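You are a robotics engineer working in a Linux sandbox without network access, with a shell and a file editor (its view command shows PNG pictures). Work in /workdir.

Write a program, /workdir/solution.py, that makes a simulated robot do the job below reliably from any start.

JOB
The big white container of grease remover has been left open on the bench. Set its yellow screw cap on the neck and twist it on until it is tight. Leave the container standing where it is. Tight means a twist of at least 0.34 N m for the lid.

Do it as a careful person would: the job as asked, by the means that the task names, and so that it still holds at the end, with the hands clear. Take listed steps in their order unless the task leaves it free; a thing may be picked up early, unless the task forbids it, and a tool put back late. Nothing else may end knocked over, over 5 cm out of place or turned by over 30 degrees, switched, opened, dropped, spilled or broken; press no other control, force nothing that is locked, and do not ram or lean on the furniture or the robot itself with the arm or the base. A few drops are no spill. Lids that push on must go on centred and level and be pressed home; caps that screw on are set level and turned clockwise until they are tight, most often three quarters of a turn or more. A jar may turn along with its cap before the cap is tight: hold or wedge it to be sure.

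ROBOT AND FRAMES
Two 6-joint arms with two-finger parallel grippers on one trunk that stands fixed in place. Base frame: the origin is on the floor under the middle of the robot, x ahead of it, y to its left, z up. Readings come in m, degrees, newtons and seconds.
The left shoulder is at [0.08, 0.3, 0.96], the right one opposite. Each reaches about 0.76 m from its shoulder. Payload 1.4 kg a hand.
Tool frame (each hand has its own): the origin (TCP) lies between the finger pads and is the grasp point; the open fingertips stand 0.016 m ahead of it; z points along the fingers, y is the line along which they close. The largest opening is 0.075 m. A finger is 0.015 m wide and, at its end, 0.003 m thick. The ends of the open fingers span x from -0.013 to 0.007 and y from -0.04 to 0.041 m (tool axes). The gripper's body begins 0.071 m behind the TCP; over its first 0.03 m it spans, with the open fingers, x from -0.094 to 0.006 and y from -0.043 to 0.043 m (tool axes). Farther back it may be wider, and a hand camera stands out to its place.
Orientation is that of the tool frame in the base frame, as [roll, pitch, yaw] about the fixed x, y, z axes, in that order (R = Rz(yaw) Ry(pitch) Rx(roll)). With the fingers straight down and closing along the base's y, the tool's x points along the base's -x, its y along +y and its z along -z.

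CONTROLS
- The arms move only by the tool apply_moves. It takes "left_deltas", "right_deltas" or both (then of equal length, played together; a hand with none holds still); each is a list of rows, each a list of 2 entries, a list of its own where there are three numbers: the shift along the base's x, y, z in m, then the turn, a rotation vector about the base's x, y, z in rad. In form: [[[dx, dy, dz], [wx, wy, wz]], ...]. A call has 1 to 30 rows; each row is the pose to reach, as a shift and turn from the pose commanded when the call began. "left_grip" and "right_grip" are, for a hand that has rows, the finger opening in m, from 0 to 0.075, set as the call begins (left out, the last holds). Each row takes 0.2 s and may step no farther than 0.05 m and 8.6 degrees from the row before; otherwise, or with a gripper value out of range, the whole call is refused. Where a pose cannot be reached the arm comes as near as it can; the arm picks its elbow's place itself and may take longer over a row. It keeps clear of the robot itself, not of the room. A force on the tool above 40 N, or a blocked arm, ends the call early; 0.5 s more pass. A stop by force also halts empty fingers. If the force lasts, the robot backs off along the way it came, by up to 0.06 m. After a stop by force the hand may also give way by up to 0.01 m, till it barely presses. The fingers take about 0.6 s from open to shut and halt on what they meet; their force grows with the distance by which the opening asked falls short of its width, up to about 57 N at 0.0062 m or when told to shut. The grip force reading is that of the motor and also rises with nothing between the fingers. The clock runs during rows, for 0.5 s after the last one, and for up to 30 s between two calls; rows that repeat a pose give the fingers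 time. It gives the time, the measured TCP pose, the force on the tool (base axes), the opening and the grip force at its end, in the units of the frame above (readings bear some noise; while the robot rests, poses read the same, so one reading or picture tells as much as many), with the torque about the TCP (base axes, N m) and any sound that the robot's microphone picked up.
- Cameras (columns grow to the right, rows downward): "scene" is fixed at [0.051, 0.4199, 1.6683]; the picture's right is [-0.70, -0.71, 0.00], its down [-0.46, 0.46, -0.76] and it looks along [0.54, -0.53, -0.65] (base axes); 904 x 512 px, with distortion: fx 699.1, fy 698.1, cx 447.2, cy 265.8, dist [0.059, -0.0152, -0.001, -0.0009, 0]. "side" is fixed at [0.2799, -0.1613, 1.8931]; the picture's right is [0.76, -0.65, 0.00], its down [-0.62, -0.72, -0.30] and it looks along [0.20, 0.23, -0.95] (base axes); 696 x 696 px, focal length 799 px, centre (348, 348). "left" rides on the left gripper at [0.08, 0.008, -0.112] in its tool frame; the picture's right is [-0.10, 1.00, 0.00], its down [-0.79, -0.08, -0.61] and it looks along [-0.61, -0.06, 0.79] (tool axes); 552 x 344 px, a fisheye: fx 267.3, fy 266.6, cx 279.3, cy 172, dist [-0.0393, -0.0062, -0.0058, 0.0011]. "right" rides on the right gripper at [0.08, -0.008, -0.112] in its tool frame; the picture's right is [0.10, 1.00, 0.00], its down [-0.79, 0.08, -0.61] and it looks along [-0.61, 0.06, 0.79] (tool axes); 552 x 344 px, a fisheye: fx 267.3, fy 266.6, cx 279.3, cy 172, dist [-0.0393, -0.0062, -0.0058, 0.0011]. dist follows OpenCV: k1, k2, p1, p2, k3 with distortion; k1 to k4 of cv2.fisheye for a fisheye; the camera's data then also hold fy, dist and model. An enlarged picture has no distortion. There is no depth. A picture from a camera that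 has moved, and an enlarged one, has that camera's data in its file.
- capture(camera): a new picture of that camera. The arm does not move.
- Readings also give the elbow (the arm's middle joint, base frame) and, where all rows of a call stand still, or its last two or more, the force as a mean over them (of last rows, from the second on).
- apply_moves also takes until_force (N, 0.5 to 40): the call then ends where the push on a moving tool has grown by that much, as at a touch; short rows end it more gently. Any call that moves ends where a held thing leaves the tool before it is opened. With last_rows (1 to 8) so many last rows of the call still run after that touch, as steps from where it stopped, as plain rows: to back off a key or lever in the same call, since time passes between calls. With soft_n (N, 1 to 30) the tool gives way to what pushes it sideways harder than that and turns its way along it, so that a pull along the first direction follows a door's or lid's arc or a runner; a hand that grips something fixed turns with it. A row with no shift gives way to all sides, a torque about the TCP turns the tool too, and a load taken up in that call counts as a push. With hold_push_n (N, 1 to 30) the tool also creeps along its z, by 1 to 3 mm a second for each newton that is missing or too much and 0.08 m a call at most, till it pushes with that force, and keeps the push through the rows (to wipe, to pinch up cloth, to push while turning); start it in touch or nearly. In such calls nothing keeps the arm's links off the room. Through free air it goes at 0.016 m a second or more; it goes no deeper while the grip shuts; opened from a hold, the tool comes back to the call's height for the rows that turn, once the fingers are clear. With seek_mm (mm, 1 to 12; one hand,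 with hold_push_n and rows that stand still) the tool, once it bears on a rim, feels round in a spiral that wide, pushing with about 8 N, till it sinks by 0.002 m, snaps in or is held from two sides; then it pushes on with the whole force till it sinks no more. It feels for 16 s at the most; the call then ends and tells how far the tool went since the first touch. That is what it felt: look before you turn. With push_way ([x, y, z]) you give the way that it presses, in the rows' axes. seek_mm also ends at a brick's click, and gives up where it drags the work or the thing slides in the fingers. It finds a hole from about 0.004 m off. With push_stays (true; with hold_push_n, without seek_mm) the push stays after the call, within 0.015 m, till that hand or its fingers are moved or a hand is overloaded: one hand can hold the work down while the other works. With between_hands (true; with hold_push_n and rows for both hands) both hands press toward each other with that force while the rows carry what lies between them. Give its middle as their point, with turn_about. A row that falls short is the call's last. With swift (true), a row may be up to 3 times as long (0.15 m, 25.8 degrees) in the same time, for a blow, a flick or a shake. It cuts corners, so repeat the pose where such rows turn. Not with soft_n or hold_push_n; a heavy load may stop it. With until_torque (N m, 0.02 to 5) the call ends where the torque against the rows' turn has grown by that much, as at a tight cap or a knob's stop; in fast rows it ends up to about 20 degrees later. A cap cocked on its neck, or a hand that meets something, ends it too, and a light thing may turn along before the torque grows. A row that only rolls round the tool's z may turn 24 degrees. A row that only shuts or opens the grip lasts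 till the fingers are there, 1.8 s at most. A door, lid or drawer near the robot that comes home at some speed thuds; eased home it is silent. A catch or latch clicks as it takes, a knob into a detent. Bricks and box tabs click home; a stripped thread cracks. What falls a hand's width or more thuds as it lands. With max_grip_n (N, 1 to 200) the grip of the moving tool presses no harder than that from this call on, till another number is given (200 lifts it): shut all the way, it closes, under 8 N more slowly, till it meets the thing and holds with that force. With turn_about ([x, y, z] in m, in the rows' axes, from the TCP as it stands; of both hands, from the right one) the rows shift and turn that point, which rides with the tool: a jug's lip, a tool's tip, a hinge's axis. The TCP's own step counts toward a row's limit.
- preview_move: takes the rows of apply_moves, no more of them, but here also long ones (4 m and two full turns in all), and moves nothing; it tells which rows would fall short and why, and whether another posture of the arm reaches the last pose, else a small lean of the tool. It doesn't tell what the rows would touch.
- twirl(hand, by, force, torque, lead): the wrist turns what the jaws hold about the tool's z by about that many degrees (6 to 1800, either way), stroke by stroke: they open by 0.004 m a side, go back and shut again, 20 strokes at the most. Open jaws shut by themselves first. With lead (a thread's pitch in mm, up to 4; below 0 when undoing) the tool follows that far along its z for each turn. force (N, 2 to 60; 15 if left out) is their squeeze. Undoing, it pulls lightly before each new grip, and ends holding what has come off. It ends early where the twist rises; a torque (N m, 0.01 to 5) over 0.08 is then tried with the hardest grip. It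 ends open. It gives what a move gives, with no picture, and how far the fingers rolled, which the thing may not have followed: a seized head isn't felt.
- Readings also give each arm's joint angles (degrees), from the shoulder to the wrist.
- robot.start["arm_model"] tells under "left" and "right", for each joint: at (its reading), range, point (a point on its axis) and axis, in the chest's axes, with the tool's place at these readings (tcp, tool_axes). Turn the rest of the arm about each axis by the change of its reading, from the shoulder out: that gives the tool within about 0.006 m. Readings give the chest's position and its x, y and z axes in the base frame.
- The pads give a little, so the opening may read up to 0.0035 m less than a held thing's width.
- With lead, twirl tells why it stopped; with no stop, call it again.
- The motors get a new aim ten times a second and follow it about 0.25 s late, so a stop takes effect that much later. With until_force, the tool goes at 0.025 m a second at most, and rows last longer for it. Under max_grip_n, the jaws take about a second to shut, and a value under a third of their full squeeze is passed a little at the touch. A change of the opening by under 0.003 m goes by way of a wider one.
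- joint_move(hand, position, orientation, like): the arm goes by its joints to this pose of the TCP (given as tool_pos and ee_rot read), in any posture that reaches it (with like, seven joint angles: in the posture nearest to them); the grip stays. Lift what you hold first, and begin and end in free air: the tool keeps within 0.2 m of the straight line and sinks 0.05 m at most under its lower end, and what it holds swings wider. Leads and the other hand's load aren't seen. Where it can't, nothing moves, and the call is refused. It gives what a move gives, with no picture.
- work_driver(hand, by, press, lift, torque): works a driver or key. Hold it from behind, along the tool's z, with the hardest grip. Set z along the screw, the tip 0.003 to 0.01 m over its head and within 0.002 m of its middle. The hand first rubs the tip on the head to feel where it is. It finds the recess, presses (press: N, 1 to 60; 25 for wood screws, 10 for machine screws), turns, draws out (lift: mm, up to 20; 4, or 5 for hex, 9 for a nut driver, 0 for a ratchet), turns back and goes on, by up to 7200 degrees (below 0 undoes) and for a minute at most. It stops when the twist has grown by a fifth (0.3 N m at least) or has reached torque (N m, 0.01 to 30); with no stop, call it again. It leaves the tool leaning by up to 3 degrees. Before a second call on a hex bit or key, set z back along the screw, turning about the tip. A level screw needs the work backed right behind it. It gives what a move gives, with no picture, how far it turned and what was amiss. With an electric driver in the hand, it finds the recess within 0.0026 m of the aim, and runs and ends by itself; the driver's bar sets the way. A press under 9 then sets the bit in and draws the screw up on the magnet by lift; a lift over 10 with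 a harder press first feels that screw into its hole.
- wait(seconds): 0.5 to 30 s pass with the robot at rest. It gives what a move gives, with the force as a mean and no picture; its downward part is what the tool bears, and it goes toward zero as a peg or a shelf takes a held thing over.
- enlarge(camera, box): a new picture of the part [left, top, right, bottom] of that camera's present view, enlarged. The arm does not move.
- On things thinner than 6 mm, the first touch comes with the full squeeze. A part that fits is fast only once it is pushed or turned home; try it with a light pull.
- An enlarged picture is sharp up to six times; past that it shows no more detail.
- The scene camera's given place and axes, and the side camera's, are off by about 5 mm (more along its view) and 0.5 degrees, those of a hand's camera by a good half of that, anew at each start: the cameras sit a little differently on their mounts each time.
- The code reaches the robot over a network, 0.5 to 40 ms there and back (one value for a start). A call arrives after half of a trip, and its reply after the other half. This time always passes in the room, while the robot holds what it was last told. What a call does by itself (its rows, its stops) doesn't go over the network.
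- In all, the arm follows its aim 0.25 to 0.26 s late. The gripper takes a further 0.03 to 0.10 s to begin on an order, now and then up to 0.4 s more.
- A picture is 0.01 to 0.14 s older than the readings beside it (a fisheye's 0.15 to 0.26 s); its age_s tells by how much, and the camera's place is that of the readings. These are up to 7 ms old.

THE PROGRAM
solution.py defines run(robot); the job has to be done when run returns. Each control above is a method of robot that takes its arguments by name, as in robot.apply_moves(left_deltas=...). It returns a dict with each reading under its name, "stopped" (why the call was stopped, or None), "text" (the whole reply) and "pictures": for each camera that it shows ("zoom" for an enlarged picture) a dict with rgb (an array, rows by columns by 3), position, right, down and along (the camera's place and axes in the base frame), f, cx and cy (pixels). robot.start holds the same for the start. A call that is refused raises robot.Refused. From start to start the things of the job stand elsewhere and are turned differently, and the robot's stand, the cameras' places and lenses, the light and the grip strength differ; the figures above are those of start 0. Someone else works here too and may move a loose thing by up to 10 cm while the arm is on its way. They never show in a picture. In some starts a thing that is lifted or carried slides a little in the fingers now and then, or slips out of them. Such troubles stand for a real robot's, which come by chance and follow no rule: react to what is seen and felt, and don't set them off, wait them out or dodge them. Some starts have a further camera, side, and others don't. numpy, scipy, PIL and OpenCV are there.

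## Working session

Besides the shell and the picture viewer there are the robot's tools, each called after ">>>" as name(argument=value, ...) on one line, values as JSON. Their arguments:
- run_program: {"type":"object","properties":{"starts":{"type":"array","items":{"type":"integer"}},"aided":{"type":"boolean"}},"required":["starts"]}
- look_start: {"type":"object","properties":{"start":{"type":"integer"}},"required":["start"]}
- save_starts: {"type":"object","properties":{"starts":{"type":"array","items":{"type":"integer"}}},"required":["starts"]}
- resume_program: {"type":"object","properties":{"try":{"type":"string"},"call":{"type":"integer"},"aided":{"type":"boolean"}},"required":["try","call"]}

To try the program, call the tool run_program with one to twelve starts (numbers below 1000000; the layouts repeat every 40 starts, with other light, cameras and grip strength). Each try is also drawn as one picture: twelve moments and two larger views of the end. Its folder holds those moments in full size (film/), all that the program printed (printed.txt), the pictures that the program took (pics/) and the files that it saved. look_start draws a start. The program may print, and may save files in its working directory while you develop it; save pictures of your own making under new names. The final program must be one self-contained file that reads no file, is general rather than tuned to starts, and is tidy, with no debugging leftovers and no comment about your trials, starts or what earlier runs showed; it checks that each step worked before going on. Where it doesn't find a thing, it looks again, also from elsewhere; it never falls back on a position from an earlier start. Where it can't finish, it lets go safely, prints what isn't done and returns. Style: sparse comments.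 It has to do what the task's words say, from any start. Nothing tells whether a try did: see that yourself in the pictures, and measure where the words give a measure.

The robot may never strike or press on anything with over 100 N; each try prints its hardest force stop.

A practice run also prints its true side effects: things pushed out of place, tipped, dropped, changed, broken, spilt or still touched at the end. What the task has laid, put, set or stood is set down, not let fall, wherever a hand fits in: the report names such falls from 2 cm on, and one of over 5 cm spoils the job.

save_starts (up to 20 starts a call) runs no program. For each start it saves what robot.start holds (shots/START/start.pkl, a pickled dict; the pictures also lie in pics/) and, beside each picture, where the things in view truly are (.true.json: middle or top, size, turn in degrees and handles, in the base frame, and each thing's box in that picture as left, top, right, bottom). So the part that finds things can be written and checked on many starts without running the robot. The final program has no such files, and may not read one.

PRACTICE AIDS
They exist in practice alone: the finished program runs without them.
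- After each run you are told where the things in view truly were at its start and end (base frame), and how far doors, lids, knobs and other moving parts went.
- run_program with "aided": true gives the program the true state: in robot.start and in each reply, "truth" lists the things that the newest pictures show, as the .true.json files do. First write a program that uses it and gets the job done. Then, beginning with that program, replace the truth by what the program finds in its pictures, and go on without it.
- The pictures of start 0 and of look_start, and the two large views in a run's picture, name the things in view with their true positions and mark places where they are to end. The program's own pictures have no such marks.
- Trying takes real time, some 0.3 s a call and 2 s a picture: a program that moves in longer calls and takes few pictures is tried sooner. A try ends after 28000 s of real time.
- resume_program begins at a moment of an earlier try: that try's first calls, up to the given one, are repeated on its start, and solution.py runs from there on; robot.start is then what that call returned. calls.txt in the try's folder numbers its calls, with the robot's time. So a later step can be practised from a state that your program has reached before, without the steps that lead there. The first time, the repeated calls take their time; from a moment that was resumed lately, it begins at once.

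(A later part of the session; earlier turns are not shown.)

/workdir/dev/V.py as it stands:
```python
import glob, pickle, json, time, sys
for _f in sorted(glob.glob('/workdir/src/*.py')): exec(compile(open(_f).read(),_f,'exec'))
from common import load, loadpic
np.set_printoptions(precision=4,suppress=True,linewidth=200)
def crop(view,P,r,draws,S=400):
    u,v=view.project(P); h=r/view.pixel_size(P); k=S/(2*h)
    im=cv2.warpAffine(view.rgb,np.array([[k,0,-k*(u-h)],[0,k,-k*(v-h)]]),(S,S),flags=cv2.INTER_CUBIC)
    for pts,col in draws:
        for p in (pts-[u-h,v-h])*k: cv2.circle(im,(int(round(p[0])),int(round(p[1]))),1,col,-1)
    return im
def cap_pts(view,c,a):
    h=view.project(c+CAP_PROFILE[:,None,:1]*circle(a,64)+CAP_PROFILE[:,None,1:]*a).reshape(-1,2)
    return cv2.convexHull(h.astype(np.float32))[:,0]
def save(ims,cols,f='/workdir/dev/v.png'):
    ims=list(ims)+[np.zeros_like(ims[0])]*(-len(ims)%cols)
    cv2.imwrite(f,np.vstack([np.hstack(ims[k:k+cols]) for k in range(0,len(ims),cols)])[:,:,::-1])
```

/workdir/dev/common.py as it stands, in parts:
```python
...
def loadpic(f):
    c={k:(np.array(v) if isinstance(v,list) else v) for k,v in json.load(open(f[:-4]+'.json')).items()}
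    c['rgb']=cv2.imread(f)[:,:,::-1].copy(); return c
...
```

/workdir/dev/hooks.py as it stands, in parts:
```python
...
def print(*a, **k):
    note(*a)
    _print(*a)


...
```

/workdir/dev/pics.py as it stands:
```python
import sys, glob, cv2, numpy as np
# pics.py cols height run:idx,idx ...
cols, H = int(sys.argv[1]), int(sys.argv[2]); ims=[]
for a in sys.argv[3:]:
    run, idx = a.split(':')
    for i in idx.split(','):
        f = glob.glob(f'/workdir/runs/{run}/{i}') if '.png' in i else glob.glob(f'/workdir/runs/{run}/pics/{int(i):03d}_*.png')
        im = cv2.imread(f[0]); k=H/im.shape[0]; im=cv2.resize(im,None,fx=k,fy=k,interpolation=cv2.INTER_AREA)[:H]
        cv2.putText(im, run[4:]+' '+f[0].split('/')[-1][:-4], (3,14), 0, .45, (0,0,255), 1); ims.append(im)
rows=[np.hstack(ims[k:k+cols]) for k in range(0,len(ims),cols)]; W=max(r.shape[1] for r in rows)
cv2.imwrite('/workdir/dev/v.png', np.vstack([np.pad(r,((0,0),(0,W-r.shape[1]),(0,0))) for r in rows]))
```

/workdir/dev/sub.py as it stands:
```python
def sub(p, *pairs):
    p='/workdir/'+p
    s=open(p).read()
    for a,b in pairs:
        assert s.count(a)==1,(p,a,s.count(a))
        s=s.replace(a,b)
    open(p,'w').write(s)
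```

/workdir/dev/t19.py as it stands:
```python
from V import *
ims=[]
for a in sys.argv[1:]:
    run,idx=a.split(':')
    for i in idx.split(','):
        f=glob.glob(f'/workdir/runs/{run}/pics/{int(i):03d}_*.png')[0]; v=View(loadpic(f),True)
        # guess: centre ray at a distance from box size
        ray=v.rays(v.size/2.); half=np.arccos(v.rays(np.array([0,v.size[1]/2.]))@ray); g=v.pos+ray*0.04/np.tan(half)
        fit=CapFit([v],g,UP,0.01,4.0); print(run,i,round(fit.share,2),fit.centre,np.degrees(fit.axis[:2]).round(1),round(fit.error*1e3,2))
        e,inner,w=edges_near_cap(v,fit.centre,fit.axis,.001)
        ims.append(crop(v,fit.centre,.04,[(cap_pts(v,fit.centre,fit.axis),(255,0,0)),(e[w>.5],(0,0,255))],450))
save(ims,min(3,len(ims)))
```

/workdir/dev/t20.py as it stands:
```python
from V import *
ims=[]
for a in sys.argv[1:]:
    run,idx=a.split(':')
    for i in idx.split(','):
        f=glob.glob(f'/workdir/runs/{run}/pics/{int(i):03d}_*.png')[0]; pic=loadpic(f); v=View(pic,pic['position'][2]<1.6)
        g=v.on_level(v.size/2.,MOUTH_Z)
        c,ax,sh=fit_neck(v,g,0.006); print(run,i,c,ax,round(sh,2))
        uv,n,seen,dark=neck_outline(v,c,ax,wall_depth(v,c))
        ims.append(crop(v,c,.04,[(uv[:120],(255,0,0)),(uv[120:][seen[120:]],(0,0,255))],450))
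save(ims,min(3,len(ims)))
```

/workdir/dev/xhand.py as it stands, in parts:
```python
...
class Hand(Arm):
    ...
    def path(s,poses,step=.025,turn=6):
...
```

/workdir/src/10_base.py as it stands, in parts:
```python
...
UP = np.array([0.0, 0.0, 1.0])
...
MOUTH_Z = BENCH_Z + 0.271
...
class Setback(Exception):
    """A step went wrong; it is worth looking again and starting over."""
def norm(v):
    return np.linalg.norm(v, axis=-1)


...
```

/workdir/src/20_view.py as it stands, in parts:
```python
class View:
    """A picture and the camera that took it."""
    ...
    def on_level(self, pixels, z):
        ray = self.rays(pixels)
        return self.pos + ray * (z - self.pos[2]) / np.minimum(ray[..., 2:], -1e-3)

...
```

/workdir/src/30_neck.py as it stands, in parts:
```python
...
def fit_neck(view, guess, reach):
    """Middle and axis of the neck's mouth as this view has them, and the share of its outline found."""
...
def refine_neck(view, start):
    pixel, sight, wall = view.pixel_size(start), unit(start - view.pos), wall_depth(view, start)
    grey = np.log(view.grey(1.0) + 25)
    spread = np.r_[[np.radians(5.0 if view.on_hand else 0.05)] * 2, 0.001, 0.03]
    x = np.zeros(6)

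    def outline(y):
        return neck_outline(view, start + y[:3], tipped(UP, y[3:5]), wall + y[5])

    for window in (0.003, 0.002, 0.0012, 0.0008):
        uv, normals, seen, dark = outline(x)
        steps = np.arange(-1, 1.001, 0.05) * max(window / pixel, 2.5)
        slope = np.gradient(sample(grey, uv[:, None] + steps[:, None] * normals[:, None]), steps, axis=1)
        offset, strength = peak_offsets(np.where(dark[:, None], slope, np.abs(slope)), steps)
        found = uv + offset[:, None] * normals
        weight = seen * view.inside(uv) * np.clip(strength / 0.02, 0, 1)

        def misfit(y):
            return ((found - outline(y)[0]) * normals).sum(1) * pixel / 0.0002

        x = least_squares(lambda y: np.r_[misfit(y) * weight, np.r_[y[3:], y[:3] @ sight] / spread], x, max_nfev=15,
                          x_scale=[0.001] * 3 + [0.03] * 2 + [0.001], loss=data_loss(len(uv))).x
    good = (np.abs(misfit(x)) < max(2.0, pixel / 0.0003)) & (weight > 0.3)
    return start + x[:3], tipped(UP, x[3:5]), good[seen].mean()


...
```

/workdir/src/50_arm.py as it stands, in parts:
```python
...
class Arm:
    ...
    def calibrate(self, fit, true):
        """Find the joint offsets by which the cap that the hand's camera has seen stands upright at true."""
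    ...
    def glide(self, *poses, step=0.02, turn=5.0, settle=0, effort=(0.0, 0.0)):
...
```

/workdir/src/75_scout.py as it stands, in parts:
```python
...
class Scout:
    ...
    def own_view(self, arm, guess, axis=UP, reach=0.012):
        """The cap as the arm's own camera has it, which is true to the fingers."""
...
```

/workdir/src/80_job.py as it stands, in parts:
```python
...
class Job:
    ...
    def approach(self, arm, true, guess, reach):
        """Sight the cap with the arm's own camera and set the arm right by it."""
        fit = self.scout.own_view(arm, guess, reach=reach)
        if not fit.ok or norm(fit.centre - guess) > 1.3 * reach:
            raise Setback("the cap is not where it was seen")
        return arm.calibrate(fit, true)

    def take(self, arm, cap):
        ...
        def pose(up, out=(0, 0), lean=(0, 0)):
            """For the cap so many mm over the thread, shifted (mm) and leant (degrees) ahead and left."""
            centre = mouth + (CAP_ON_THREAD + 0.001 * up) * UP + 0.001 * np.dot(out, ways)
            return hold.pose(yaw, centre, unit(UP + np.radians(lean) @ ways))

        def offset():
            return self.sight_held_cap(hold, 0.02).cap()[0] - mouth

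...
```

```bash
cd /workdir && grep -h "neck side\|neck scene" runs/03[12]_start*/log.txt | awk '{print $3,$NF}' | sort | uniq -c | awk '{printf "%s:%s:%s ", $2,$3,$1}'; echo; for r in runs/03[012]_start*; do echo $r $(grep -m1 "neck side" $r/log.txt | cut -c14-) '|' $(grep -m1 "neck scene" $r/log.txt| cut -c14-); done
```

```text
scene:0.3:1 scene:0.83:1 scene:0.84:2 scene:0.86:2 scene:0.87:7 scene:0.88:6 scene:0.89:6 scene:0.9:7 scene:0.91:7 scene:0.92:6 scene:0.93:6 scene:0.94:2 scene:0.95:3 scene:0.97:1 scene:0.98:1 scene:0.99:6 side:0.41:1 side:0.42:1 side:0.43:1 side:0.53:1 side:0.57:8 side:0.59:4 side:0.6:8 side:0.61:10 side:0.64:1 side:0.66:3 side:0.67:5 side:0.68:2 side:0.69:1 side:0.7:1 side:0.71:1 side:0.72:7 side:0.82:1 side:0.84:1 side:0.85:3 side:0.86:4 side:0.87:9 side:0.88:2 side:0.89:1 side:0.9:1 side:0.93:9 side:0.94:11 side:0.95:25 side:0.96:45 side:0.97:9 side:0.98:24 side:1.0:7 
runs/030_start24 |
runs/031_start0 [0.5963 0.1161 1.0692] [ 0.0005 -0.0001 1. ] 0.98 | e [0.6015 0.1084 1.0745] [-0. 0.0004 1. ] 0.91
runs/031_start12 [ 0.6562 -0.0833 1.0583] [ 0. -0.0001 1. ] 0.93 | e [ 0.6636 -0.083 1.0689] [-0.0001 0.0007 1. ] 0.91
runs/031_start17 [ 0.6269 -0.0307 1.0423] [-0.0005 0.0005 1. ] 0.72 | e [ 0.6324 -0.034 1.071 ] [ 0.0003 -0.0002 1. ] 0.9
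runs/031_start20 [0.7173 0.0832 1.066 ] [0.0003 0.0001 1. ] 0.96 | e [0.723 0.0765 1.083 ] [-0.0006 0.0005 1. ] 0.92
runs/031_start21 [ 0.6533 -0.0494 1.0302] [ 0.0004 -0.0006 1. ] 0.7 | e [ 0.6467 -0.0308 1.0681] [ 0.0003 -0.0006 1. ] 0.87
runs/031_start23 [0.7203 0.0897 1.0661] [0.0002 0. 1. ] 0.95 | e [0.7097 0.0799 1.0652] [ 0.0008 -0.0006 1. ] 0.92
runs/031_start24 [0.5985 0.1397 1.0253] [0.0009 0. 1. ] 0.57 | e [0.5953 0.135 1.0807] [-0.0008 -0.0008 1. ] 0.93
runs/031_start28 [0.7416 0.0821 1.0572] [ 0.0002 -0.0001 1. ] 0.9 | e [0.7233 0.0848 1.0884] [ 0.0009 -0.0016 1. ] 0.89
runs/031_start31 [0.677 0.1253 1.0664] [ 0. -0.0001 1. ] 0.97 | e [0.6706 0.132 1.0687] [0.0003 0.0003 1. ] 0.84
runs/031_start35 [0.7147 0.0635 1.0664] [-0.0001 0.0001 1. ] 0.94 | e [0.7154 0.0513 1.0707] [0.0001 0.0007 1. ] 0.94
runs/031_start4 [0.7433 0.1214 1.0695] [ 0. -0.0001 1. ] 0.96 | e [0.7444 0.1191 1.066 ] [-0.0005 0.0002 1. ] 0.9
runs/031_start7 [ 0.6415 -0.0209 1.0692] [ 0.0001 -0.0002 1. ] 0.96 | e [ 0.6475 -0.0272 1.0743] [-0.0006 -0.0003 1. ] 0.88
runs/032_start41 [0.6761 0.2862 1.0663] [0. 0.0004 1. ] 0.95 | e [0.6564 0.2921 1.079 ] [-0.0003 -0.0009 1. ] 0.92
runs/032_start44 [0.7445 0.1235 1.0659] [-0.0001 0.0004 1. ] 0.96 | e [0.749 0.1173 1.0611] [0.001 0.0001 1. ] 0.95
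runs/032_start45 [0.7828 0.0957 0.9797] [0.0005 0.0001 1. ] 0.64 | e [0.7527 0.1044 1.0573] [ 0.0002 -0.0006 1. ] 0.87
runs/032_start51 [0.5886 0.2832 1.0705] [ 0.0002 -0. 1. ] 0.88 | e [0.583 0.2847 1.0662] [ 0.0002 -0.0003 1. ] 0.93
runs/032_start58 [0.7629 0.1015 1.0421] [ 0.0005 -0.0005 1. ] 0.69 | e [0.7532 0.1107 1.0839] [-0.0002 0.0004 1. ] 0.9
runs/032_start60 [0.7209 0.0804 1.0644] [-0.0001 -0.0003 1. ] 0.87 | e [0.7188 0.0716 1.0645] [0.0006 0.0005 1. ] 0.83
runs/032_start62 [0.7341 0.1462 1.0735] [ 0.0002 -0.0003 1. ] 0.96 | e [0.7235 0.1328 1.0647] [ 0.0007 -0.0001 1. ] 0.86
runs/032_start63 [0.7224 0.0886 1.0363] [-0.0002 0.0004 1. ] 0.87 | e [0.7224 0.0747 1.0875] [-0.0008 0.0001 1. ] 0.91
runs/032_start68 [0.7482 0.074 1.0566] [-0. -0. 1.] 1.0 | e [0.7569 0.0759 1.0656] [ 0.0001 -0.0006 1. ] 0.92
runs/032_start72 [0.7087 0.1021 1.0682] [0.0003 0.0001 1. ] 0.97 | e [0.6939 0.1139 1.0684] [-0.0007 -0.0004 1. ] 0.99
runs/032_start75 [0.7061 0.0718 1.066 ] [ 0.0002 -0.0001 1. ] 0.96 | e [0.7037 0.074 1.0702] [0.0005 0.0001 1. ] 0.93
runs/032_start78 [0.7424 0.1564 1.068 ] [ 0.0003 -0. 1. ] 0.94 | e [0.7341 0.1594 1.0711] [-0. -0.0006 1. ] 0.91grep: runs/030_start24/log.txt: No such file or directory
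grep: runs/030_start24/log.txt: No such file or directory
```

```bash
cd /workdir && python dev/t20.py 032_start45:3 031_start24:3 031_start21:3 031_start17:3 032_start58:3 032_start63:3 032_start72:3 032_start44:3 032_start68:3 && cp dev/v.png dev/v1.png && python dev/pics.py 3 450 032_start45:3 031_start24:3 031_start21:3 031_start17:3 032_start58:3 032_start63:3 032_start72:3 032_start44:3 032_start68:3 && python -c "
import cv2,numpy as np
a=cv2.imread('dev/v1.png');b=cv2.imread('dev/v.png');h=min(len(a),len(b));cv2.imwrite('dev/v.png',cv2.resize(np.hstack([a[:h],b[:h]]),None,fx=.7,fy=.7,interpolation=cv2.INTER_AREA))"
```

```text
032_start45 3 [0.7828 0.0957 0.9797] [0.0004 0.0001 1.    ] 0.64
031_start24 3 [0.5985 0.1397 1.0253] [0.0009 0.     1.    ] 0.57
031_start21 3 [ 0.6533 -0.0494  1.0302] [ 0.0004 -0.0006  1.    ] 0.7
031_start17 3 [ 0.6269 -0.0307  1.0423] [-0.0005  0.0005  1.    ] 0.72
032_start58 3 [0.7629 0.1015 1.0421] [ 0.0005 -0.0005  1.    ] 0.69
032_start63 3 [0.7224 0.0886 1.0363] [-0.0002  0.0004  1.    ] 0.87
032_start72 3 [0.7087 0.1021 1.0682] [0.0003 0.0001 1.    ] 0.97
032_start44 3 [0.7445 0.1235 1.0659] [-0.0001  0.0004  1.    ] 0.96
032_start68 3 [0.7482 0.074  1.0566] [-0. -0.  1.] 1.0
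```

View /workdir/dev/v.png

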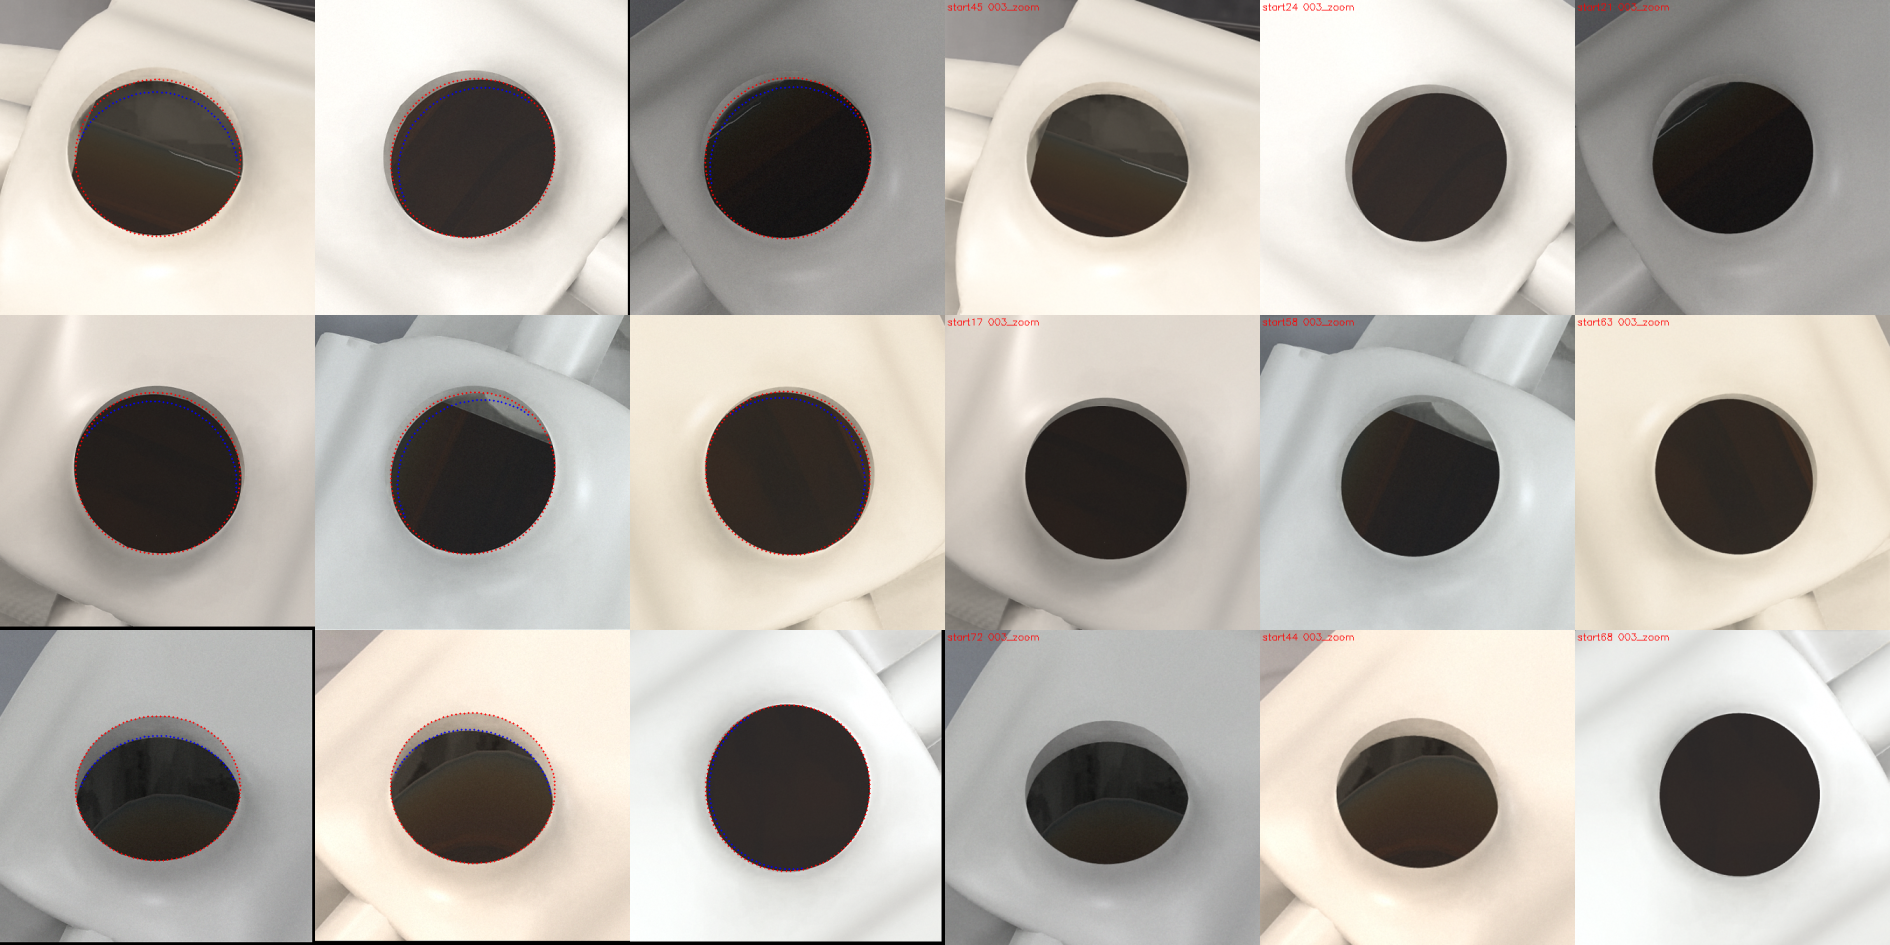

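```bash
cd /workdir && python - <<'E'
import sys; sys.path.insert(0,'dev')
from sub import sub
sub('src/30_neck.py',
('''        found = uv + offset[:, None] * normals
''','''        found = uv + offset[:, None] * normals
        seen &= dark | (((uv - np.roll(uv, len(uv) // 2, 0)) * normals).sum(1) > 1.5 * steps[-1])  # else the two edges mix
'''))
E
cat > dev/t22.py <<'E'
from V import *
for run in sorted(glob.glob('/workdir/runs/03[12]_*')):
    out=[]
    for i in (3,4):
        f=glob.glob(f'{run}/pics/{i:03d}_*.png')[0]; pic=loadpic(f); v=View(pic,False)
        c,ax,sh=fit_neck(v,v.on_level(v.size/2.,MOUTH_Z),0.006); out+=[round(c[2],4),round(sh,2)]
    print(run[14:],*out)
E
python dev/t22.py; python dev/t20.py 032_start45:3 031_start24:3 031_start21:3 031_start17:3 032_start58:3 032_start63:3 
```

```text
031_start0 1.0696 1.0 1.0747 0.91
031_start12 1.0737 0.97 1.0689 0.9
031_start17 1.0721 1.0 1.0707 0.9
031_start20 1.0665 0.98 1.0835 0.92
031_start21 1.0642 0.96 1.0678 0.87
031_start23 1.067 0.99 1.0652 0.92
031_start24 1.0659 1.0 1.0811 0.92
031_start28 1.0587 0.94 1.0894 0.9
031_start31 1.0673 1.0 1.0688 0.83
031_start35 1.068 0.99 1.071 0.94
031_start4 1.0707 1.0 1.0663 0.9
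031_start7 1.0698 1.0 1.0749 0.87
032_start41 1.0668 0.96 1.0792 0.93
032_start44 1.0667 1.0 1.0611 0.95
032_start45 1.0683 0.95 1.0572 0.87
032_start51 1.0712 0.91 1.0664 0.94
032_start58 1.0762 0.92 1.0845 0.9
032_start60 1.0732 0.92 1.0645 0.82
032_start62 1.0747 0.99 1.0649 0.86
032_start63 1.0612 1.0 1.0883 0.9
032_start68 1.0691 1.0 1.0655 0.92
032_start72 1.0686 1.0 1.0684 0.99
032_start75 1.067 1.0 1.0704 0.92
032_start78 1.0684 0.98 1.0711 0.91
032_start45 3 [0.7539 0.0969 1.0683] [0.0002 0.0003 1.    ] 0.95
031_start24 3 [0.5873 0.1391 1.0659] [ 0.0001 -0.0001  1.    ] 1.0
031_start21 3 [ 0.6495 -0.0429  1.0642] [ 0.0002 -0.      1.    ] 0.96
031_start17 3 [ 0.6313 -0.0348  1.0721] [0.0001 0.0002 1.    ] 1.0
032_start58 3 [0.7571 0.1062 1.0762] [ 0.     -0.0001  1.    ] 0.92
032_start63 3 [0.724  0.085  1.0612] [-0.0001  0.      1.    ] 1.0
```

View /workdir/dev/v.png

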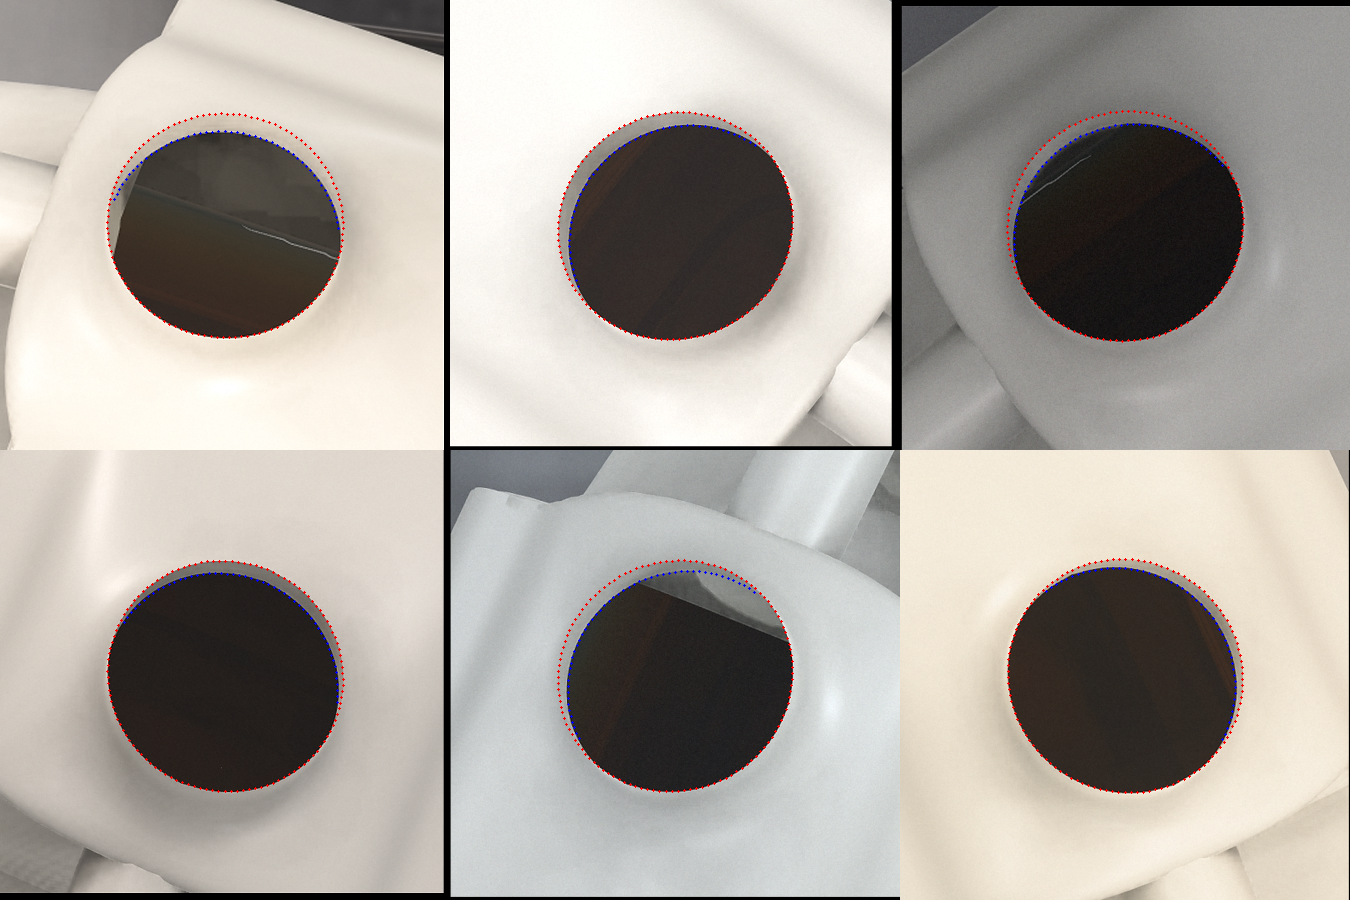

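```bash
cd /workdir && python dev/t19.py 031_start24:67 032_start41:31 && cp dev/v.png dev/v1.png && python dev/pics.py 2 450 031_start24:66 032_start41:30 && python -c "
import cv2,numpy as np
a=cv2.imread('dev/v1.png');b=cv2.imread('dev/v.png');w=max(a.shape[1],b.shape[1]);p=lambda x:np.pad(x,((0,0),(0,w-x.shape[1]),(0,0)));cv2.imwrite('dev/v.png',np.vstack([p(a),p(b)]))"
```

```text
031_start24 67 0.49 [ 0.5161 -0.0384  0.8207] [0.4 3.1] 4.91
032_start41 31 0.64 [0.5888 0.1235 0.8362] [-0.9 -3.4] 1.16
```

View /workdir/dev/v.png

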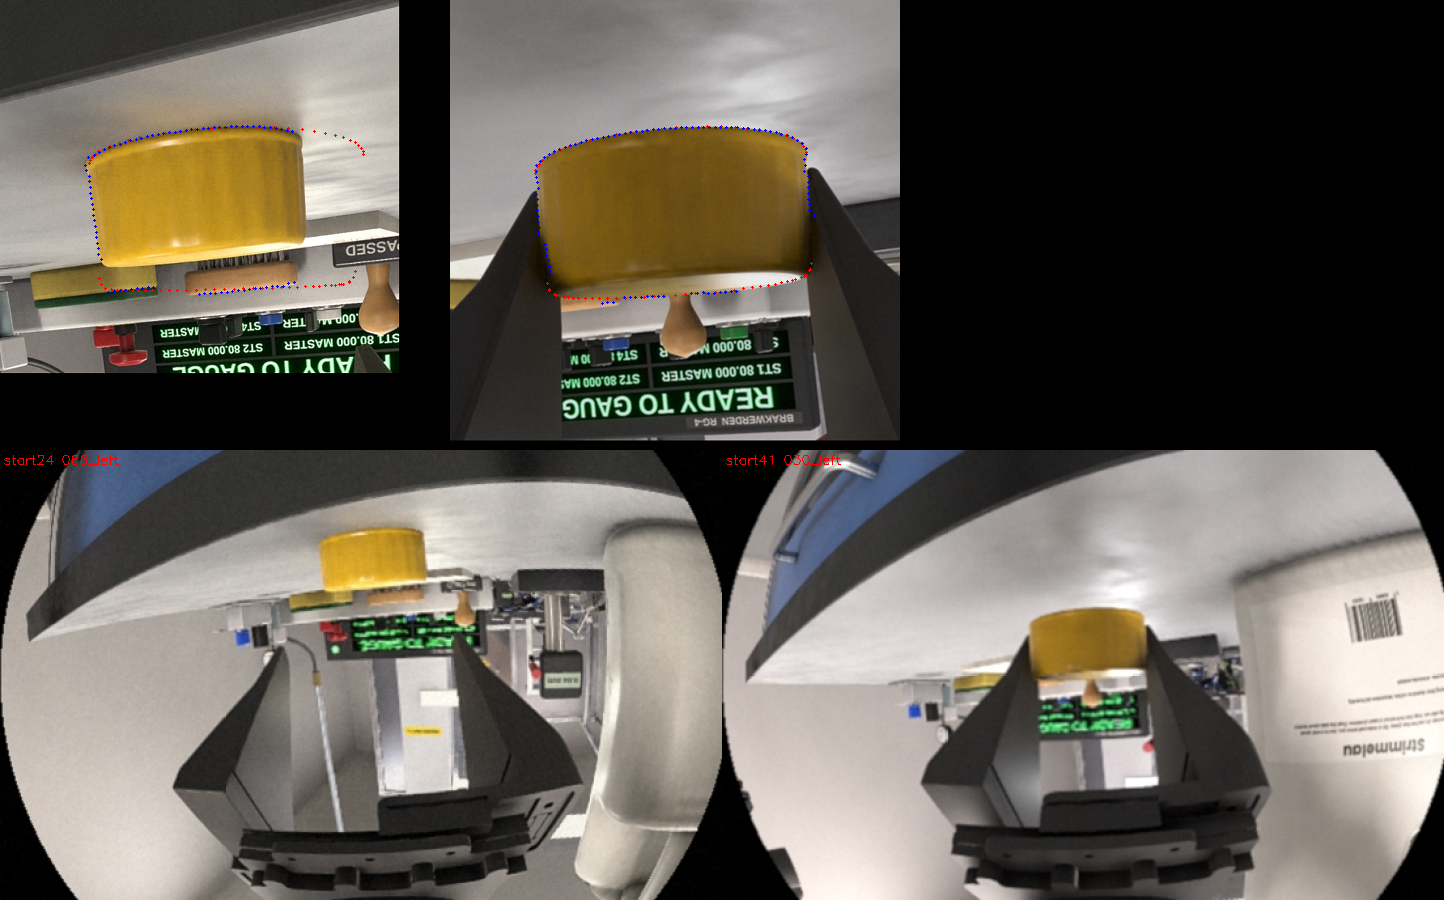

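```bash
cd /workdir && python - <<'E'
import sys; sys.path.insert(0,'dev')
from sub import sub
sub('src/80_job.py',
('''        """Sight the cap with the arm's own camera and set the arm right by it."""
        fit = self.scout.own_view(arm, guess, reach=reach)
        if not fit.ok or norm(fit.centre - guess) > 1.3 * reach:
            raise Setback("the cap is not where it was seen")
        return arm.calibrate(fit, true)
''','''        """Sight the cap with the arm's own camera, from higher up if need be, and set the arm right by it."""
        for extra in (0.0, 0.005, 0.01):
            if extra:
                place, axes = arm.pose()
                arm.glide((place + 0.012 * UP - 0.012 * axes[:, 2], axes))
            fit = self.scout.own_view(arm, guess, reach=reach + extra)
            if fit.share > 0.6 and norm(fit.centre - guess) < 1.3 * (reach + extra):
                return arm.calibrate(fit, true)
        raise Setback("the cap is not where it was seen")
'''))
E
python dev/ramp.py 032; python dev/ramp.py 031; awk '/checkpoint seated/{f=1} f' runs/032_start44/log.txt | cut -c1-170 | tail -95
```

```text
032_start41 total 262 jug turn -4.0 shift [0. 1.] tilt 0 | 238:-0.02 243:0.11 244:0.08 250:0.28 253:0.22 256:0.42 258:0.45 260:0.52 261:0.44 262:0.60
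032_start44 total 260 jug turn -23.0 shift [10. 14.] tilt 1 | 240:0.06 241:-0.09 246:0.14 249:0.08 251:0.19 253:0.38 255:0.43 257:0.44 258:0.44 259:0.54 260:0.07 260:0.48 261:0.37 261:0.49
032_start45 total 262 jug turn -7.0 shift [-2. -1.] tilt 0 | 237:0.04 243:0.03 249:0.23 252:0.33 254:0.44 257:0.40 259:0.55 260:0.47 262:0.41 262:0.46
032_start51 total 262 jug turn -10.0 shift [-1. -1.] tilt 0 | 237:0.04 243:0.04 244:0.08 250:0.18 253:0.23 256:0.35 258:0.46 260:0.51 261:0.41 261:0.34 261:0.42 262:0.59
032_start58 total 260 jug turn -9.0 shift [-2.  1.] tilt 0 | 241:0.08 248:0.22 250:0.35 252:0.39 255:0.40 258:0.45 258:0.45 259:0.42 260:0.49
032_start60 total 258 jug turn -5.0 shift [4. 2.] tilt 1 | 237:0.08 242:0.11 248:0.20 251:0.21 252:0.29 254:0.30 256:0.49 258:0.53
032_start62 total 261 jug turn -11.0 shift [2. 3.] tilt 0 | 242:-0.05 243:0.01 248:0.08 254:0.34 257:0.46 260:0.31 259:0.40 260:0.33 261:0.58 261:0.42
032_start63 total 261 jug turn -8.0 shift [-1. -1.] tilt 0 | 240:0.08 245:0.08 247:0.14 250:0.24 252:0.28 255:0.29 258:0.45 259:0.51 261:0.44 261:0.47 262:0.50
032_start68 total 262 jug turn -15.0 shift [-2.  2.] tilt 0 | 240:0.11 246:0.05 251:0.33 255:0.37 256:0.41 259:0.46 260:0.53 261:0.46 261:0.18 262:0.48 261:0.32 262:0.53
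032_start75 total 262 jug turn -5.0 shift [1. 2.] tilt 0 | 241:-0.03 246:-0.06 247:0.18 250:0.30 252:0.24 255:0.40 259:0.50 260:0.46 263:0.61 263:0.67
032_start78 total 262 jug turn -11.0 shift [-1. -1.] tilt 0 | 239:0.08 244:0.13 246:0.16 249:0.13 252:0.28 255:0.34 258:0.47 260:0.54 261:0.36 262:0.46 263:0.48 262:0.63
224 8 224.8 0.041 0.032
228 10 229.9 0.031 0.027
232 6 234.0 0.033 0.045
236 6 237.2 0.02 0.043
240 10 241.5 0.054 0.054
244 7 245.7 0.091 0.071
248 14 249.6 0.216 0.08
252 17 253.6 0.333 0.067
256 15 257.6 0.459 0.047
260 7 260.9 0.477 0.091
031_start0 total 262 jug turn -6.0 shift [2. 0.] tilt 0 | 240:-0.02 247:0.06 254:0.25 257:0.42 259:0.51 260:0.52 261:0.41 262:0.55
031_start12 total 260 jug turn -7.0 shift [ 0. -3.] tilt 0 | 240:0.05 246:0.10 252:0.20 255:0.33 258:0.43 259:0.51 261:0.55 260:0.42
031_start17 total 261 jug turn -9.0 shift [ 0. -2.] tilt 0 | 239:0.00 244:0.05 250:0.24 253:0.31 255:0.38 257:0.29 259:0.49 260:0.48 262:0.44 261:0.54
031_start20 total 261 jug turn -16.0 shift [10.  4.] tilt 1 | 239:-0.01 244:0.12 247:0.21 249:0.23 252:0.29 254:0.29 256:0.46 259:0.59 259:0.18 259:0.20 261:0.54 261:0.55
031_start21 total 262 jug turn -9.0 shift [ 0. -2.] tilt 0 | 239:0.01 243:0.04 249:0.20 252:0.29 255:0.36 258:0.44 260:0.41 262:0.55 261:0.30 262:0.58 262:0.51
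031_start23 total 261 jug turn -9.0 shift [0. 0.] tilt 0 | 239:0.02 244:0.11 250:0.19 253:0.27 256:0.30 258:0.45 260:0.49 261:0.53 261:0.42 261:0.54
031_start24 total 262 jug turn -5.0 shift [-2. -1.] tilt 0 | 237:0.02 244:0.14 250:0.24 252:0.31 256:0.35 257:0.51 258:0.46 260:0.60 262:0.61
031_start28 total 261 jug turn -20.0 shift [5. 1.] tilt 0 | 238:0.03 244:0.13 251:0.32 252:0.35 256:0.39 257:0.42 259:0.47 261:0.42 261:0.53 261:0.32 261:0.52 262:0.48
031_start31 total 262 jug turn -7.0 shift [1. 1.] tilt 0 | 238:0.01 244:0.20 247:0.20 250:0.21 253:0.29 256:0.47 258:0.38 260:0.54 261:0.49 261:0.57 263:0.51
031_start35 total 260 jug turn -12.0 shift [-9. -7.] tilt 0 | 240:0.07 248:0.16 252:0.33 254:0.32 255:0.41 259:0.54 258:0.56 260:0.48
031_start4 total 261 jug turn -27.0 shift [10.  6.] tilt 1 | 237:-0.04 243:-0.01 247:0.14 250:0.39 253:0.19 255:0.47 258:0.42 259:0.47 261:0.34 261:0.43 261:0.49 261:0.50 261:0.17 261:0.48 261:0.65
031_start7 total 261 jug turn -4.0 shift [ 0. -3.] tilt 0 | 240:-0.00 247:0.20 249:0.31 253:0.33 256:0.46 258:0.55 260:0.59 262:0.44
224 7 225.6 0.03 0.028
228 7 228.9 0.049 0.041
232 9 233.7 0.04 0.047
236 9 238.0 0.013 0.031
240 6 241.0 0.022 0.033
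244 12 245.4 0.138 0.053
248 10 249.6 0.249 0.067
252 17 253.4 0.306 0.063
256 19 257.5 0.443 0.077
260 15 261.0 0.501 0.076
t216 l n5 [0.758  0.1181 1.069 ] [-48.   -6.3  -0.9] F[-3 -1  6] Mz0.12 w46.0 lid rel[0 0 5] y90.0 t0 jug[0.744 0.121] y173.0 t0  
  > twist 0.07 0.05 0
t217 l n6 [0.7584 0.1179 1.0722] [-47.7  -7.   -0.6] F[12 -2  2] Mz-0.05 w46.0 lid rel[0 0 5] y90.0 t0 jug[0.744 0.121] y173.0 t0  
t219 l n1 [0.7586 0.1168 1.0713] [-47.8  -6.9  -0.7] F[2 0 0] Mz0.04 w75.2 lid rel[0 0 5] y90.0 t0 jug[0.744 0.121] y173.0 t0  
  > stroke 181.0009787832138 0.07857142857142857 0.0 False
t221 l n5 [0.7492 0.1235 1.0981] [-48.1  -6.    1.5] F[ 3  0 -1] Mz0.02 w75.2 lid rel[0 0 5] y90.0 t0 jug[0.744 0.121] y173.0 t0  
  > own left True 0.91 [0.7594 0.1111 1.0831] d [ 13.6   1.7 -22.8] tilt [-0.5  1.8]
t226 l n14 [0.7468 0.117  1.0956] [11.6  0.9  0.8] F[1 0 2] Mz-0.07 w75.2 lid rel[0 0 5] y90.0 t0 jug[0.744 0.121] y173.0 t0  
  > own left True 0.9 [0.7477 0.1227 1.0798] d [ 14.7  -0.2 -21.5] tilt [0.7 0.2]
t228 l n5 [0.7557 0.1191 1.0794] [11.6  0.7  0.6] F[ 0 -1  1] Mz0.06 w75.2 lid rel[0 0 5] y90.0 t0 jug[0.744 0.121] y173.0 t0  
t230 l n2 [0.7544 0.1197 1.069 ] [11.6  2.1  1.6] F[-5  2 -2] Mz0.08 w75.2 lid rel[0 0 5] y90.0 t0 jug[0.744 0.121] y173.0 t0  
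t232 l n2 [0.7553 0.1186 1.073 ] [11.7  1.   0.9] F[-7  2 -2] Mz0.03 w75.2 lid rel[0 0 5] y90.0 t0 jug[0.744 0.121] y173.0 t0  
t235 l n1 [0.7555 0.1212 1.0735] [12.2  1.   0.7] F[-7  3  0] Mz0.05 w46.0 lid rel[0 0 5] y90.0 t0 jug[0.744 0.121] y173.0 t0  
t236 l n4 [0.7546 0.1208 1.0717] [12.2  0.9  0.9] F[ 6 -2  5] Mz0.01 w46.0 lid rel[0 0 5] y90.0 t0 jug[0.744 0.121] y173.0 t0  
t238 l n4 [0.755  0.1229 1.0713] [6.9 3.5 0.7] F[ 4 -2  4] Mz0.07 w46.0 lid rel[1 0 5] y85.0 t0 jug[0.744 0.121] y173.0 t0  
  > twist 0.02 0.03 0
t239 l n4 [0.7551 0.1221 1.0707] [0.9 4.1 0.8] F[-8  3  1] Mz0.11 w46.0 lid rel[1 0 5] y79.0 t0 jug[0.744 0.121] y173.0 t0  
  > twist 0.06 0.05 0
t240 l n4 [0.7559 0.1214 1.0706] [-5.   4.5  0.6] F[-11   3   2] Mz0.07 w46.0 lid rel[0 0 5] y73.0 t0 jug[0.745 0.121] y173.0 t0  
  > twist 0.02 0.03 0
t242 l n4 [0.7564 0.121  1.0709] [-11.    4.8   0.4] F[-1 -1  4] Mz0.13 w46.0 lid rel[1 -1 6] y67.0 t0 jug[0.745 0.121] y173.0 t0  
  > twist 0.08 0.06 0
t243 l n4 [0.7566 0.1202 1.0699] [-17.7   4.9  -0. ] F[-9  2  2] Mz0.04 w46.0 lid rel[1 -1 5] y60.0 t0 jug[0.745 0.121] y172.0 t0  
  > twist -0.01 0.01 0
t244 l n4 [0.7563 0.1201 1.0701] [-24.1   5.   -0.3] F[-4  0  5] Mz0.12 w46.0 lid rel[0 0 5] y54.0 t0 jug[0.745 0.121] y172.0 t0  
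  > twist 0.07 0.05 0
t246 l n4 [0.7554 0.12   1.07  ] [-30.    4.7  -0.5] F[-11   1   3] Mz0.03 w46.0 lid rel[0 0 5] y48.0 t0 jug[0.745 0.121] y172.0 t0  
  > twist -0.02 0.0 0
t247 l n4 [0.7554 0.1202 1.0703] [-35.4   4.4  -0.8] F[-6  0  4] Mz0.09 w46.0 lid rel[0 0 5] y42.0 t0 jug[0.745 0.121] y172.0 t0  
  > twist 0.04 0.03 0
t248 l n4 [0.7562 0.1199 1.0704] [-41.3   1.3  -1. ] F[-12   0   3] Mz0.15 w46.0 lid rel[0 0 5] y37.0 t0 jug[0.745 0.121] y172.0 t0  
  > twist 0.1 0.08 0
t250 l n4 [0.7566 0.1191 1.071 ] [-46.5  -3.6  -1.3] F[ 1 -2  6] Mz0.11 w46.0 lid rel[0 0 5] y31.0 t0 jug[0.745 0.121] y172.0 t0  
  > twist 0.06 0.06 0
t252 l n4 [0.7567 0.1191 1.0709] [-47.4  -5.8  -1.4] F[ 3 -2  6] Mz-0.04 w46.0 lid rel[-1 0 5] y30.0 t0 jug[0.745 0.121] y172.0 t0  
  > twist -0.09 0.0 0
t253 l n6 [0.7576 0.119  1.073 ] [-47.2  -6.4  -1.3] F[-4 -1  0] Mz0.00 w46.0 lid rel[0 0 5] y30.0 t0 jug[0.745 0.121] y172.0 t0  
t255 l n1 [0.7576 0.1185 1.0727] [-47.   -6.4  -1.3] F[4 0 2] Mz0.03 w75.2 lid rel[0 0 5] y30.0 t0 jug[0.745 0.121] y172.0 t0  
  > stroke 240.75652289930983 0.06523809523809523 0.0 False
t256 l n5 [0.7508 0.1232 1.095 ] [-48.4  -5.5   1.1] F[-8  0 -2] Mz0.07 w75.2 lid rel[0 0 5] y30.0 t0 jug[0.745 0.121] y172.0 t0  
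  > own left True 0.89 [0.7607 0.1109 1.0831] d [ 13.1   1.  -20.2] tilt [-0.5  1.8]
t261 l n15 [0.7466 0.1168 1.0966] [11.5  1.   0.8] F[-15   8  -4] Mz-0.09 w75.2 lid rel[0 0 5] y30.0 t0 jug[0.745 0.121] y172.0 t0  
  > own left True 0.92 [0.7479 0.1228 1.0793] d [ 14.8  -0.2 -23.1] tilt [0.8 0.1]
t264 l n6 [0.7549 0.1185 1.0743] [11.8  1.3  0.8] F[ 6 -2  3] Mz-0.01 w75.2 lid rel[0 0 5] y30.0 t0 jug[0.745 0.121] y172.0 t0  
t267 l n1 [0.7563 0.1225 1.0701] [12.4  1.4  1.2] F[-1  0  1] Mz-0.05 w46.0 lid rel[0 0 5] y30.0 t0 jug[0.745 0.121] y172.0 t0  
t268 l n4 [0.7563 0.1228 1.0675] [12.9  1.4  1.3] F[ 4 -3  8] Mz-0.17 w46.0 lid rel[0 0 5] y31.0 t0 jug[0.745 0.121] y172.0 t0  
t269 l n4 [0.7557 0.1229 1.0683] [7.2 3.5 1. ] F[ 6 -4  4] Mz0.19 w46.0 lid rel[0 0 5] y25.0 t0 jug[0.745 0.121] y172.0 t0  
  > twist 0.14 0.1 0
t271 l n4 [0.7571 0.1247 1.0679] [1.7 3.9 1. ] F[ 2 -1  4] Mz0.13 w46.0 lid rel[0 0 5] y20.0 t0 jug[0.746 0.124] y170.0 t0  
  > twist 0.08 0.08 0
t272 l n4 [0.7588 0.1267 1.0672] [-3.7  4.   0.7] F[-2  1  3] Mz0.24 w46.0 lid rel[0 0 5] y14.0 t0 jug[0.748 0.127] y166.0 t0  
  > twist 0.19 0.16 0
t273 l n4 [0.7592 0.1275 1.0676] [-7.   4.2  0.5] F[ 8 -3  3] Mz0.43 w46.0 lid rel[0 0 5] y11.0 t0 jug[0.749 0.128] y165.0 t0  
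  > twist 0.38 0.31 3
t275 l n4 [0.7597 0.1252 1.0675] [-10.5   4.3   0.3] F[-4  1  2] Mz0.48 w46.0 lid rel[0 0 5] y8.0 t0 jug[0.75 0.129] y164.0 t0  
  > twist 0.43 0.39 6
t276 l n4 [0.76   0.1252 1.0674] [-13.7   4.4   0.2] F[-7  1  0] Mz0.49 w46.0 lid rel[0 0 5] y5.0 t0 jug[0.75 0.129] y163.0 t0  
  > twist 0.44 0.43 9
t277 l n4 [0.7595 0.1248 1.0678] [-16.8   4.3  -0. ] F[2 0 2] Mz0.49 w46.0 lid rel[0 0 5] y2.0 t0 jug[0.75 0.129] y161.0 t0  
  > twist 0.44 0.43 12
t279 l n4 [0.7611 0.1254 1.0669] [-19.5   4.4  -0.1] F[ 0 -1  4] Mz0.59 w46.0 lid rel[0 0 5] y-1.0 t0 jug[0.751 0.13] y159.0 t0  
  > twist 0.54 0.51 15
t281 l n6 [0.7616 0.1273 1.069 ] [-19.2   3.9  -0.3] F[-5  1 -1] Mz0.17 w46.0 lid rel[0 0 5] y-1.0 t0 jug[0.751 0.13] y159.0 t0  
t282 l n1 [0.7621 0.1293 1.0688] [-18.8   3.9  -0.4] F[-1  0  0] Mz0.02 w74.8 lid rel[0 0 5] y-1.0 t0 jug[0.751 0.13] y159.0 t0  
  > stroke 272.6052006287714 0.4719047619047619 15.0 True
t285 l n9 [0.7509 0.1263 1.0941] [-48.1  -6.1   1.2] F[-6  0  0] Mz0.04 w74.8 lid rel[0 0 5] y-1.0 t0 jug[0.751 0.13] y159.0 t0  
  > own left True 0.7 [0.7664 0.1193 1.0824] d [ 13.3   9.  -19.4] tilt [-1.2  1.3]
t290 l n14 [0.7472 0.1179 1.0983] [11.4  0.7  0.3] F[ 9 -3  3] Mz-0.06 w74.8 lid rel[0 0 5] y-1.0 t0 jug[0.751 0.13] y159.0 t0  
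  > own left True 0.87 [0.753  0.1318 1.0786] d [ 21.3   6.6 -24.6] tilt [0.8 0. ]
t293 l n6 [0.7621 0.1288 1.0732] [11.6  0.4  0.9] F[-16   6  -3] Mz0.07 w74.8 lid rel[0 0 5] y-1.0 t0 jug[0.751 0.13] y159.0 t0  
t296 l n1 [0.7633 0.1311 1.0741] [12.3 -0.1  1. ] F[-1  0  0] Mz-0.04 w46.0 lid rel[0 0 5] y-1.0 t0 jug[0.751 0.13] y159.0 t0  
t297 l n4 [0.7626 0.1306 1.0718] [12.3  0.2  1.2] F[-5  1  5] Mz-0.08 w46.0 lid rel[0 0 5] y-1.0 t0 jug[0.751 0.13] y159.0 t0  
t298 l n4 [0.7642 0.1302 1.0725] [9.2 1.6 1.1] F[ 3 -2  4] Mz0.12 w46.0 lid rel[0 0 5] y-4.0 t0 jug[0.753 0.132] y157.0 t0  
  > twist 0.07 0.2 15
t300 l n4 [0.7642 0.1339 1.0726] [8.  3.4 0.8] F[ 3 -2  2] Mz0.53 w46.0 lid rel[0 0 5] y-5.0 t0 jug[0.753 0.133] y156.0 t0  
  > twist 0.48 0.4 18
t301 l n4 [0.7645 0.1328 1.0723] [4.  3.7 0.6] F[ 8 -3  4] Mz0.42 w46.0 lid rel[0 0 5] y-9.0 t0 jug[0.754 0.134] y153.0 t0  
  > twist 0.37 0.38 21
t302 l n4 [0.7648 0.1334 1.0722] [1.3 3.6 0.3] F[12 -4  6] Mz0.54 w46.0 lid rel[0 0 5] y-11.0 t0 jug[0.754 0.134] y151.0 t0  
  > twist 0.49 0.45 24
t304 l n6 [0.7649 0.1332 1.0735] [1.6 3.1 0.2] F[-1  0  0] Mz0.03 w46.0 lid rel[0 0 5] y-11.0 t0 jug[0.754 0.134] y150.0 t0  
t305 l n1 [0.765  0.1334 1.0737] [1.5 3.1 0.2] F[ 4 -1  1] Mz0.01 w75.2 lid rel[0 0 5] y-11.0 t0 jug[0.754 0.134] y150.0 t0  
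  > stroke 283.56867311600405 0.44523809523809527 24.0 True
t306 l n2 [0.7651 0.1337 1.0737] [1.6 3.1 0.2] F[ 2 -1  0] Mz-0.02 w75.2 lid rel[0 0 5] y-11.0 t0 jug[0.754 0.134] y150.0 t0  
t307 l n1 [0.7651 0.1339 1.0737] [1.6 3.1 0.2] F[1 0 0] Mz0.02 w75.2 lid rel[0 0 5] y-11.0 t0 jug[0.754 0.134] y150.0 t0  
t309 l n9 [0.6907 0.123  1.1063] [1.5 3.1 0.3] F[ 8 -2  2] Mz-0.04 w75.2 lid rel[0 0 5] y-11.0 t0 jug[0.754 0.134] y150.0 t0  
t314 l n24 [0.411  0.2937 0.8893] [-0.1 90.3 -4.5] F[1 0 1] Mz0.05 w75.2 lid rel[0 0 5] y-11.0 t0 jug[0.754 0.134] y150.0 t0  
  > held True [0.7  0.97 0.71] [10.9 14.   4.3] tilt [-0.5 -0.3] 0.6 err 0.13 surprise [10.9 14.  -2.7] 0.6 lid rel[0 0 5] y-11.0 t0 jug[0.754 0.134] y150.0 t0
t322 r n30 [ 0.6002 -0.2207  0.9453] [45.  47.4 -7.2] F[12  1  2] Mz0.08 w0.0 lid rel[0 0 5] y-11.0 t0 jug[0.754 0.134] y150.0 t0  
t325 r n11 [ 0.4084 -0.3025  0.8867] [ 4.3 88.7 -1.2] F[4 0 1] Mz0.04 w0.0 lid rel[0 0 5] y-11.0 t0 jug[0.754 0.134] y150.0 t0  
t326 r n1 [ 0.4067 -0.3033  0.8868] [ 4.2 89.1 -1.3] F[1 1 0] Mz0.01 w75.2 lid rel[0 0 5] y-11.0 t0 jug[0.754 0.134] y150.0 t0  
  > jug side 0.73 [0.7518 0.1369 1.071 ] 156 True
  > jug scene 0.65 [0.7516 0.1379 1.071 ] 150 True
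  > survey 0.5280000000000002 [0.7518 0.1369 1.071 ] 150 True None ['side', 'scene']
Done: the cap is on the container and tight.
```

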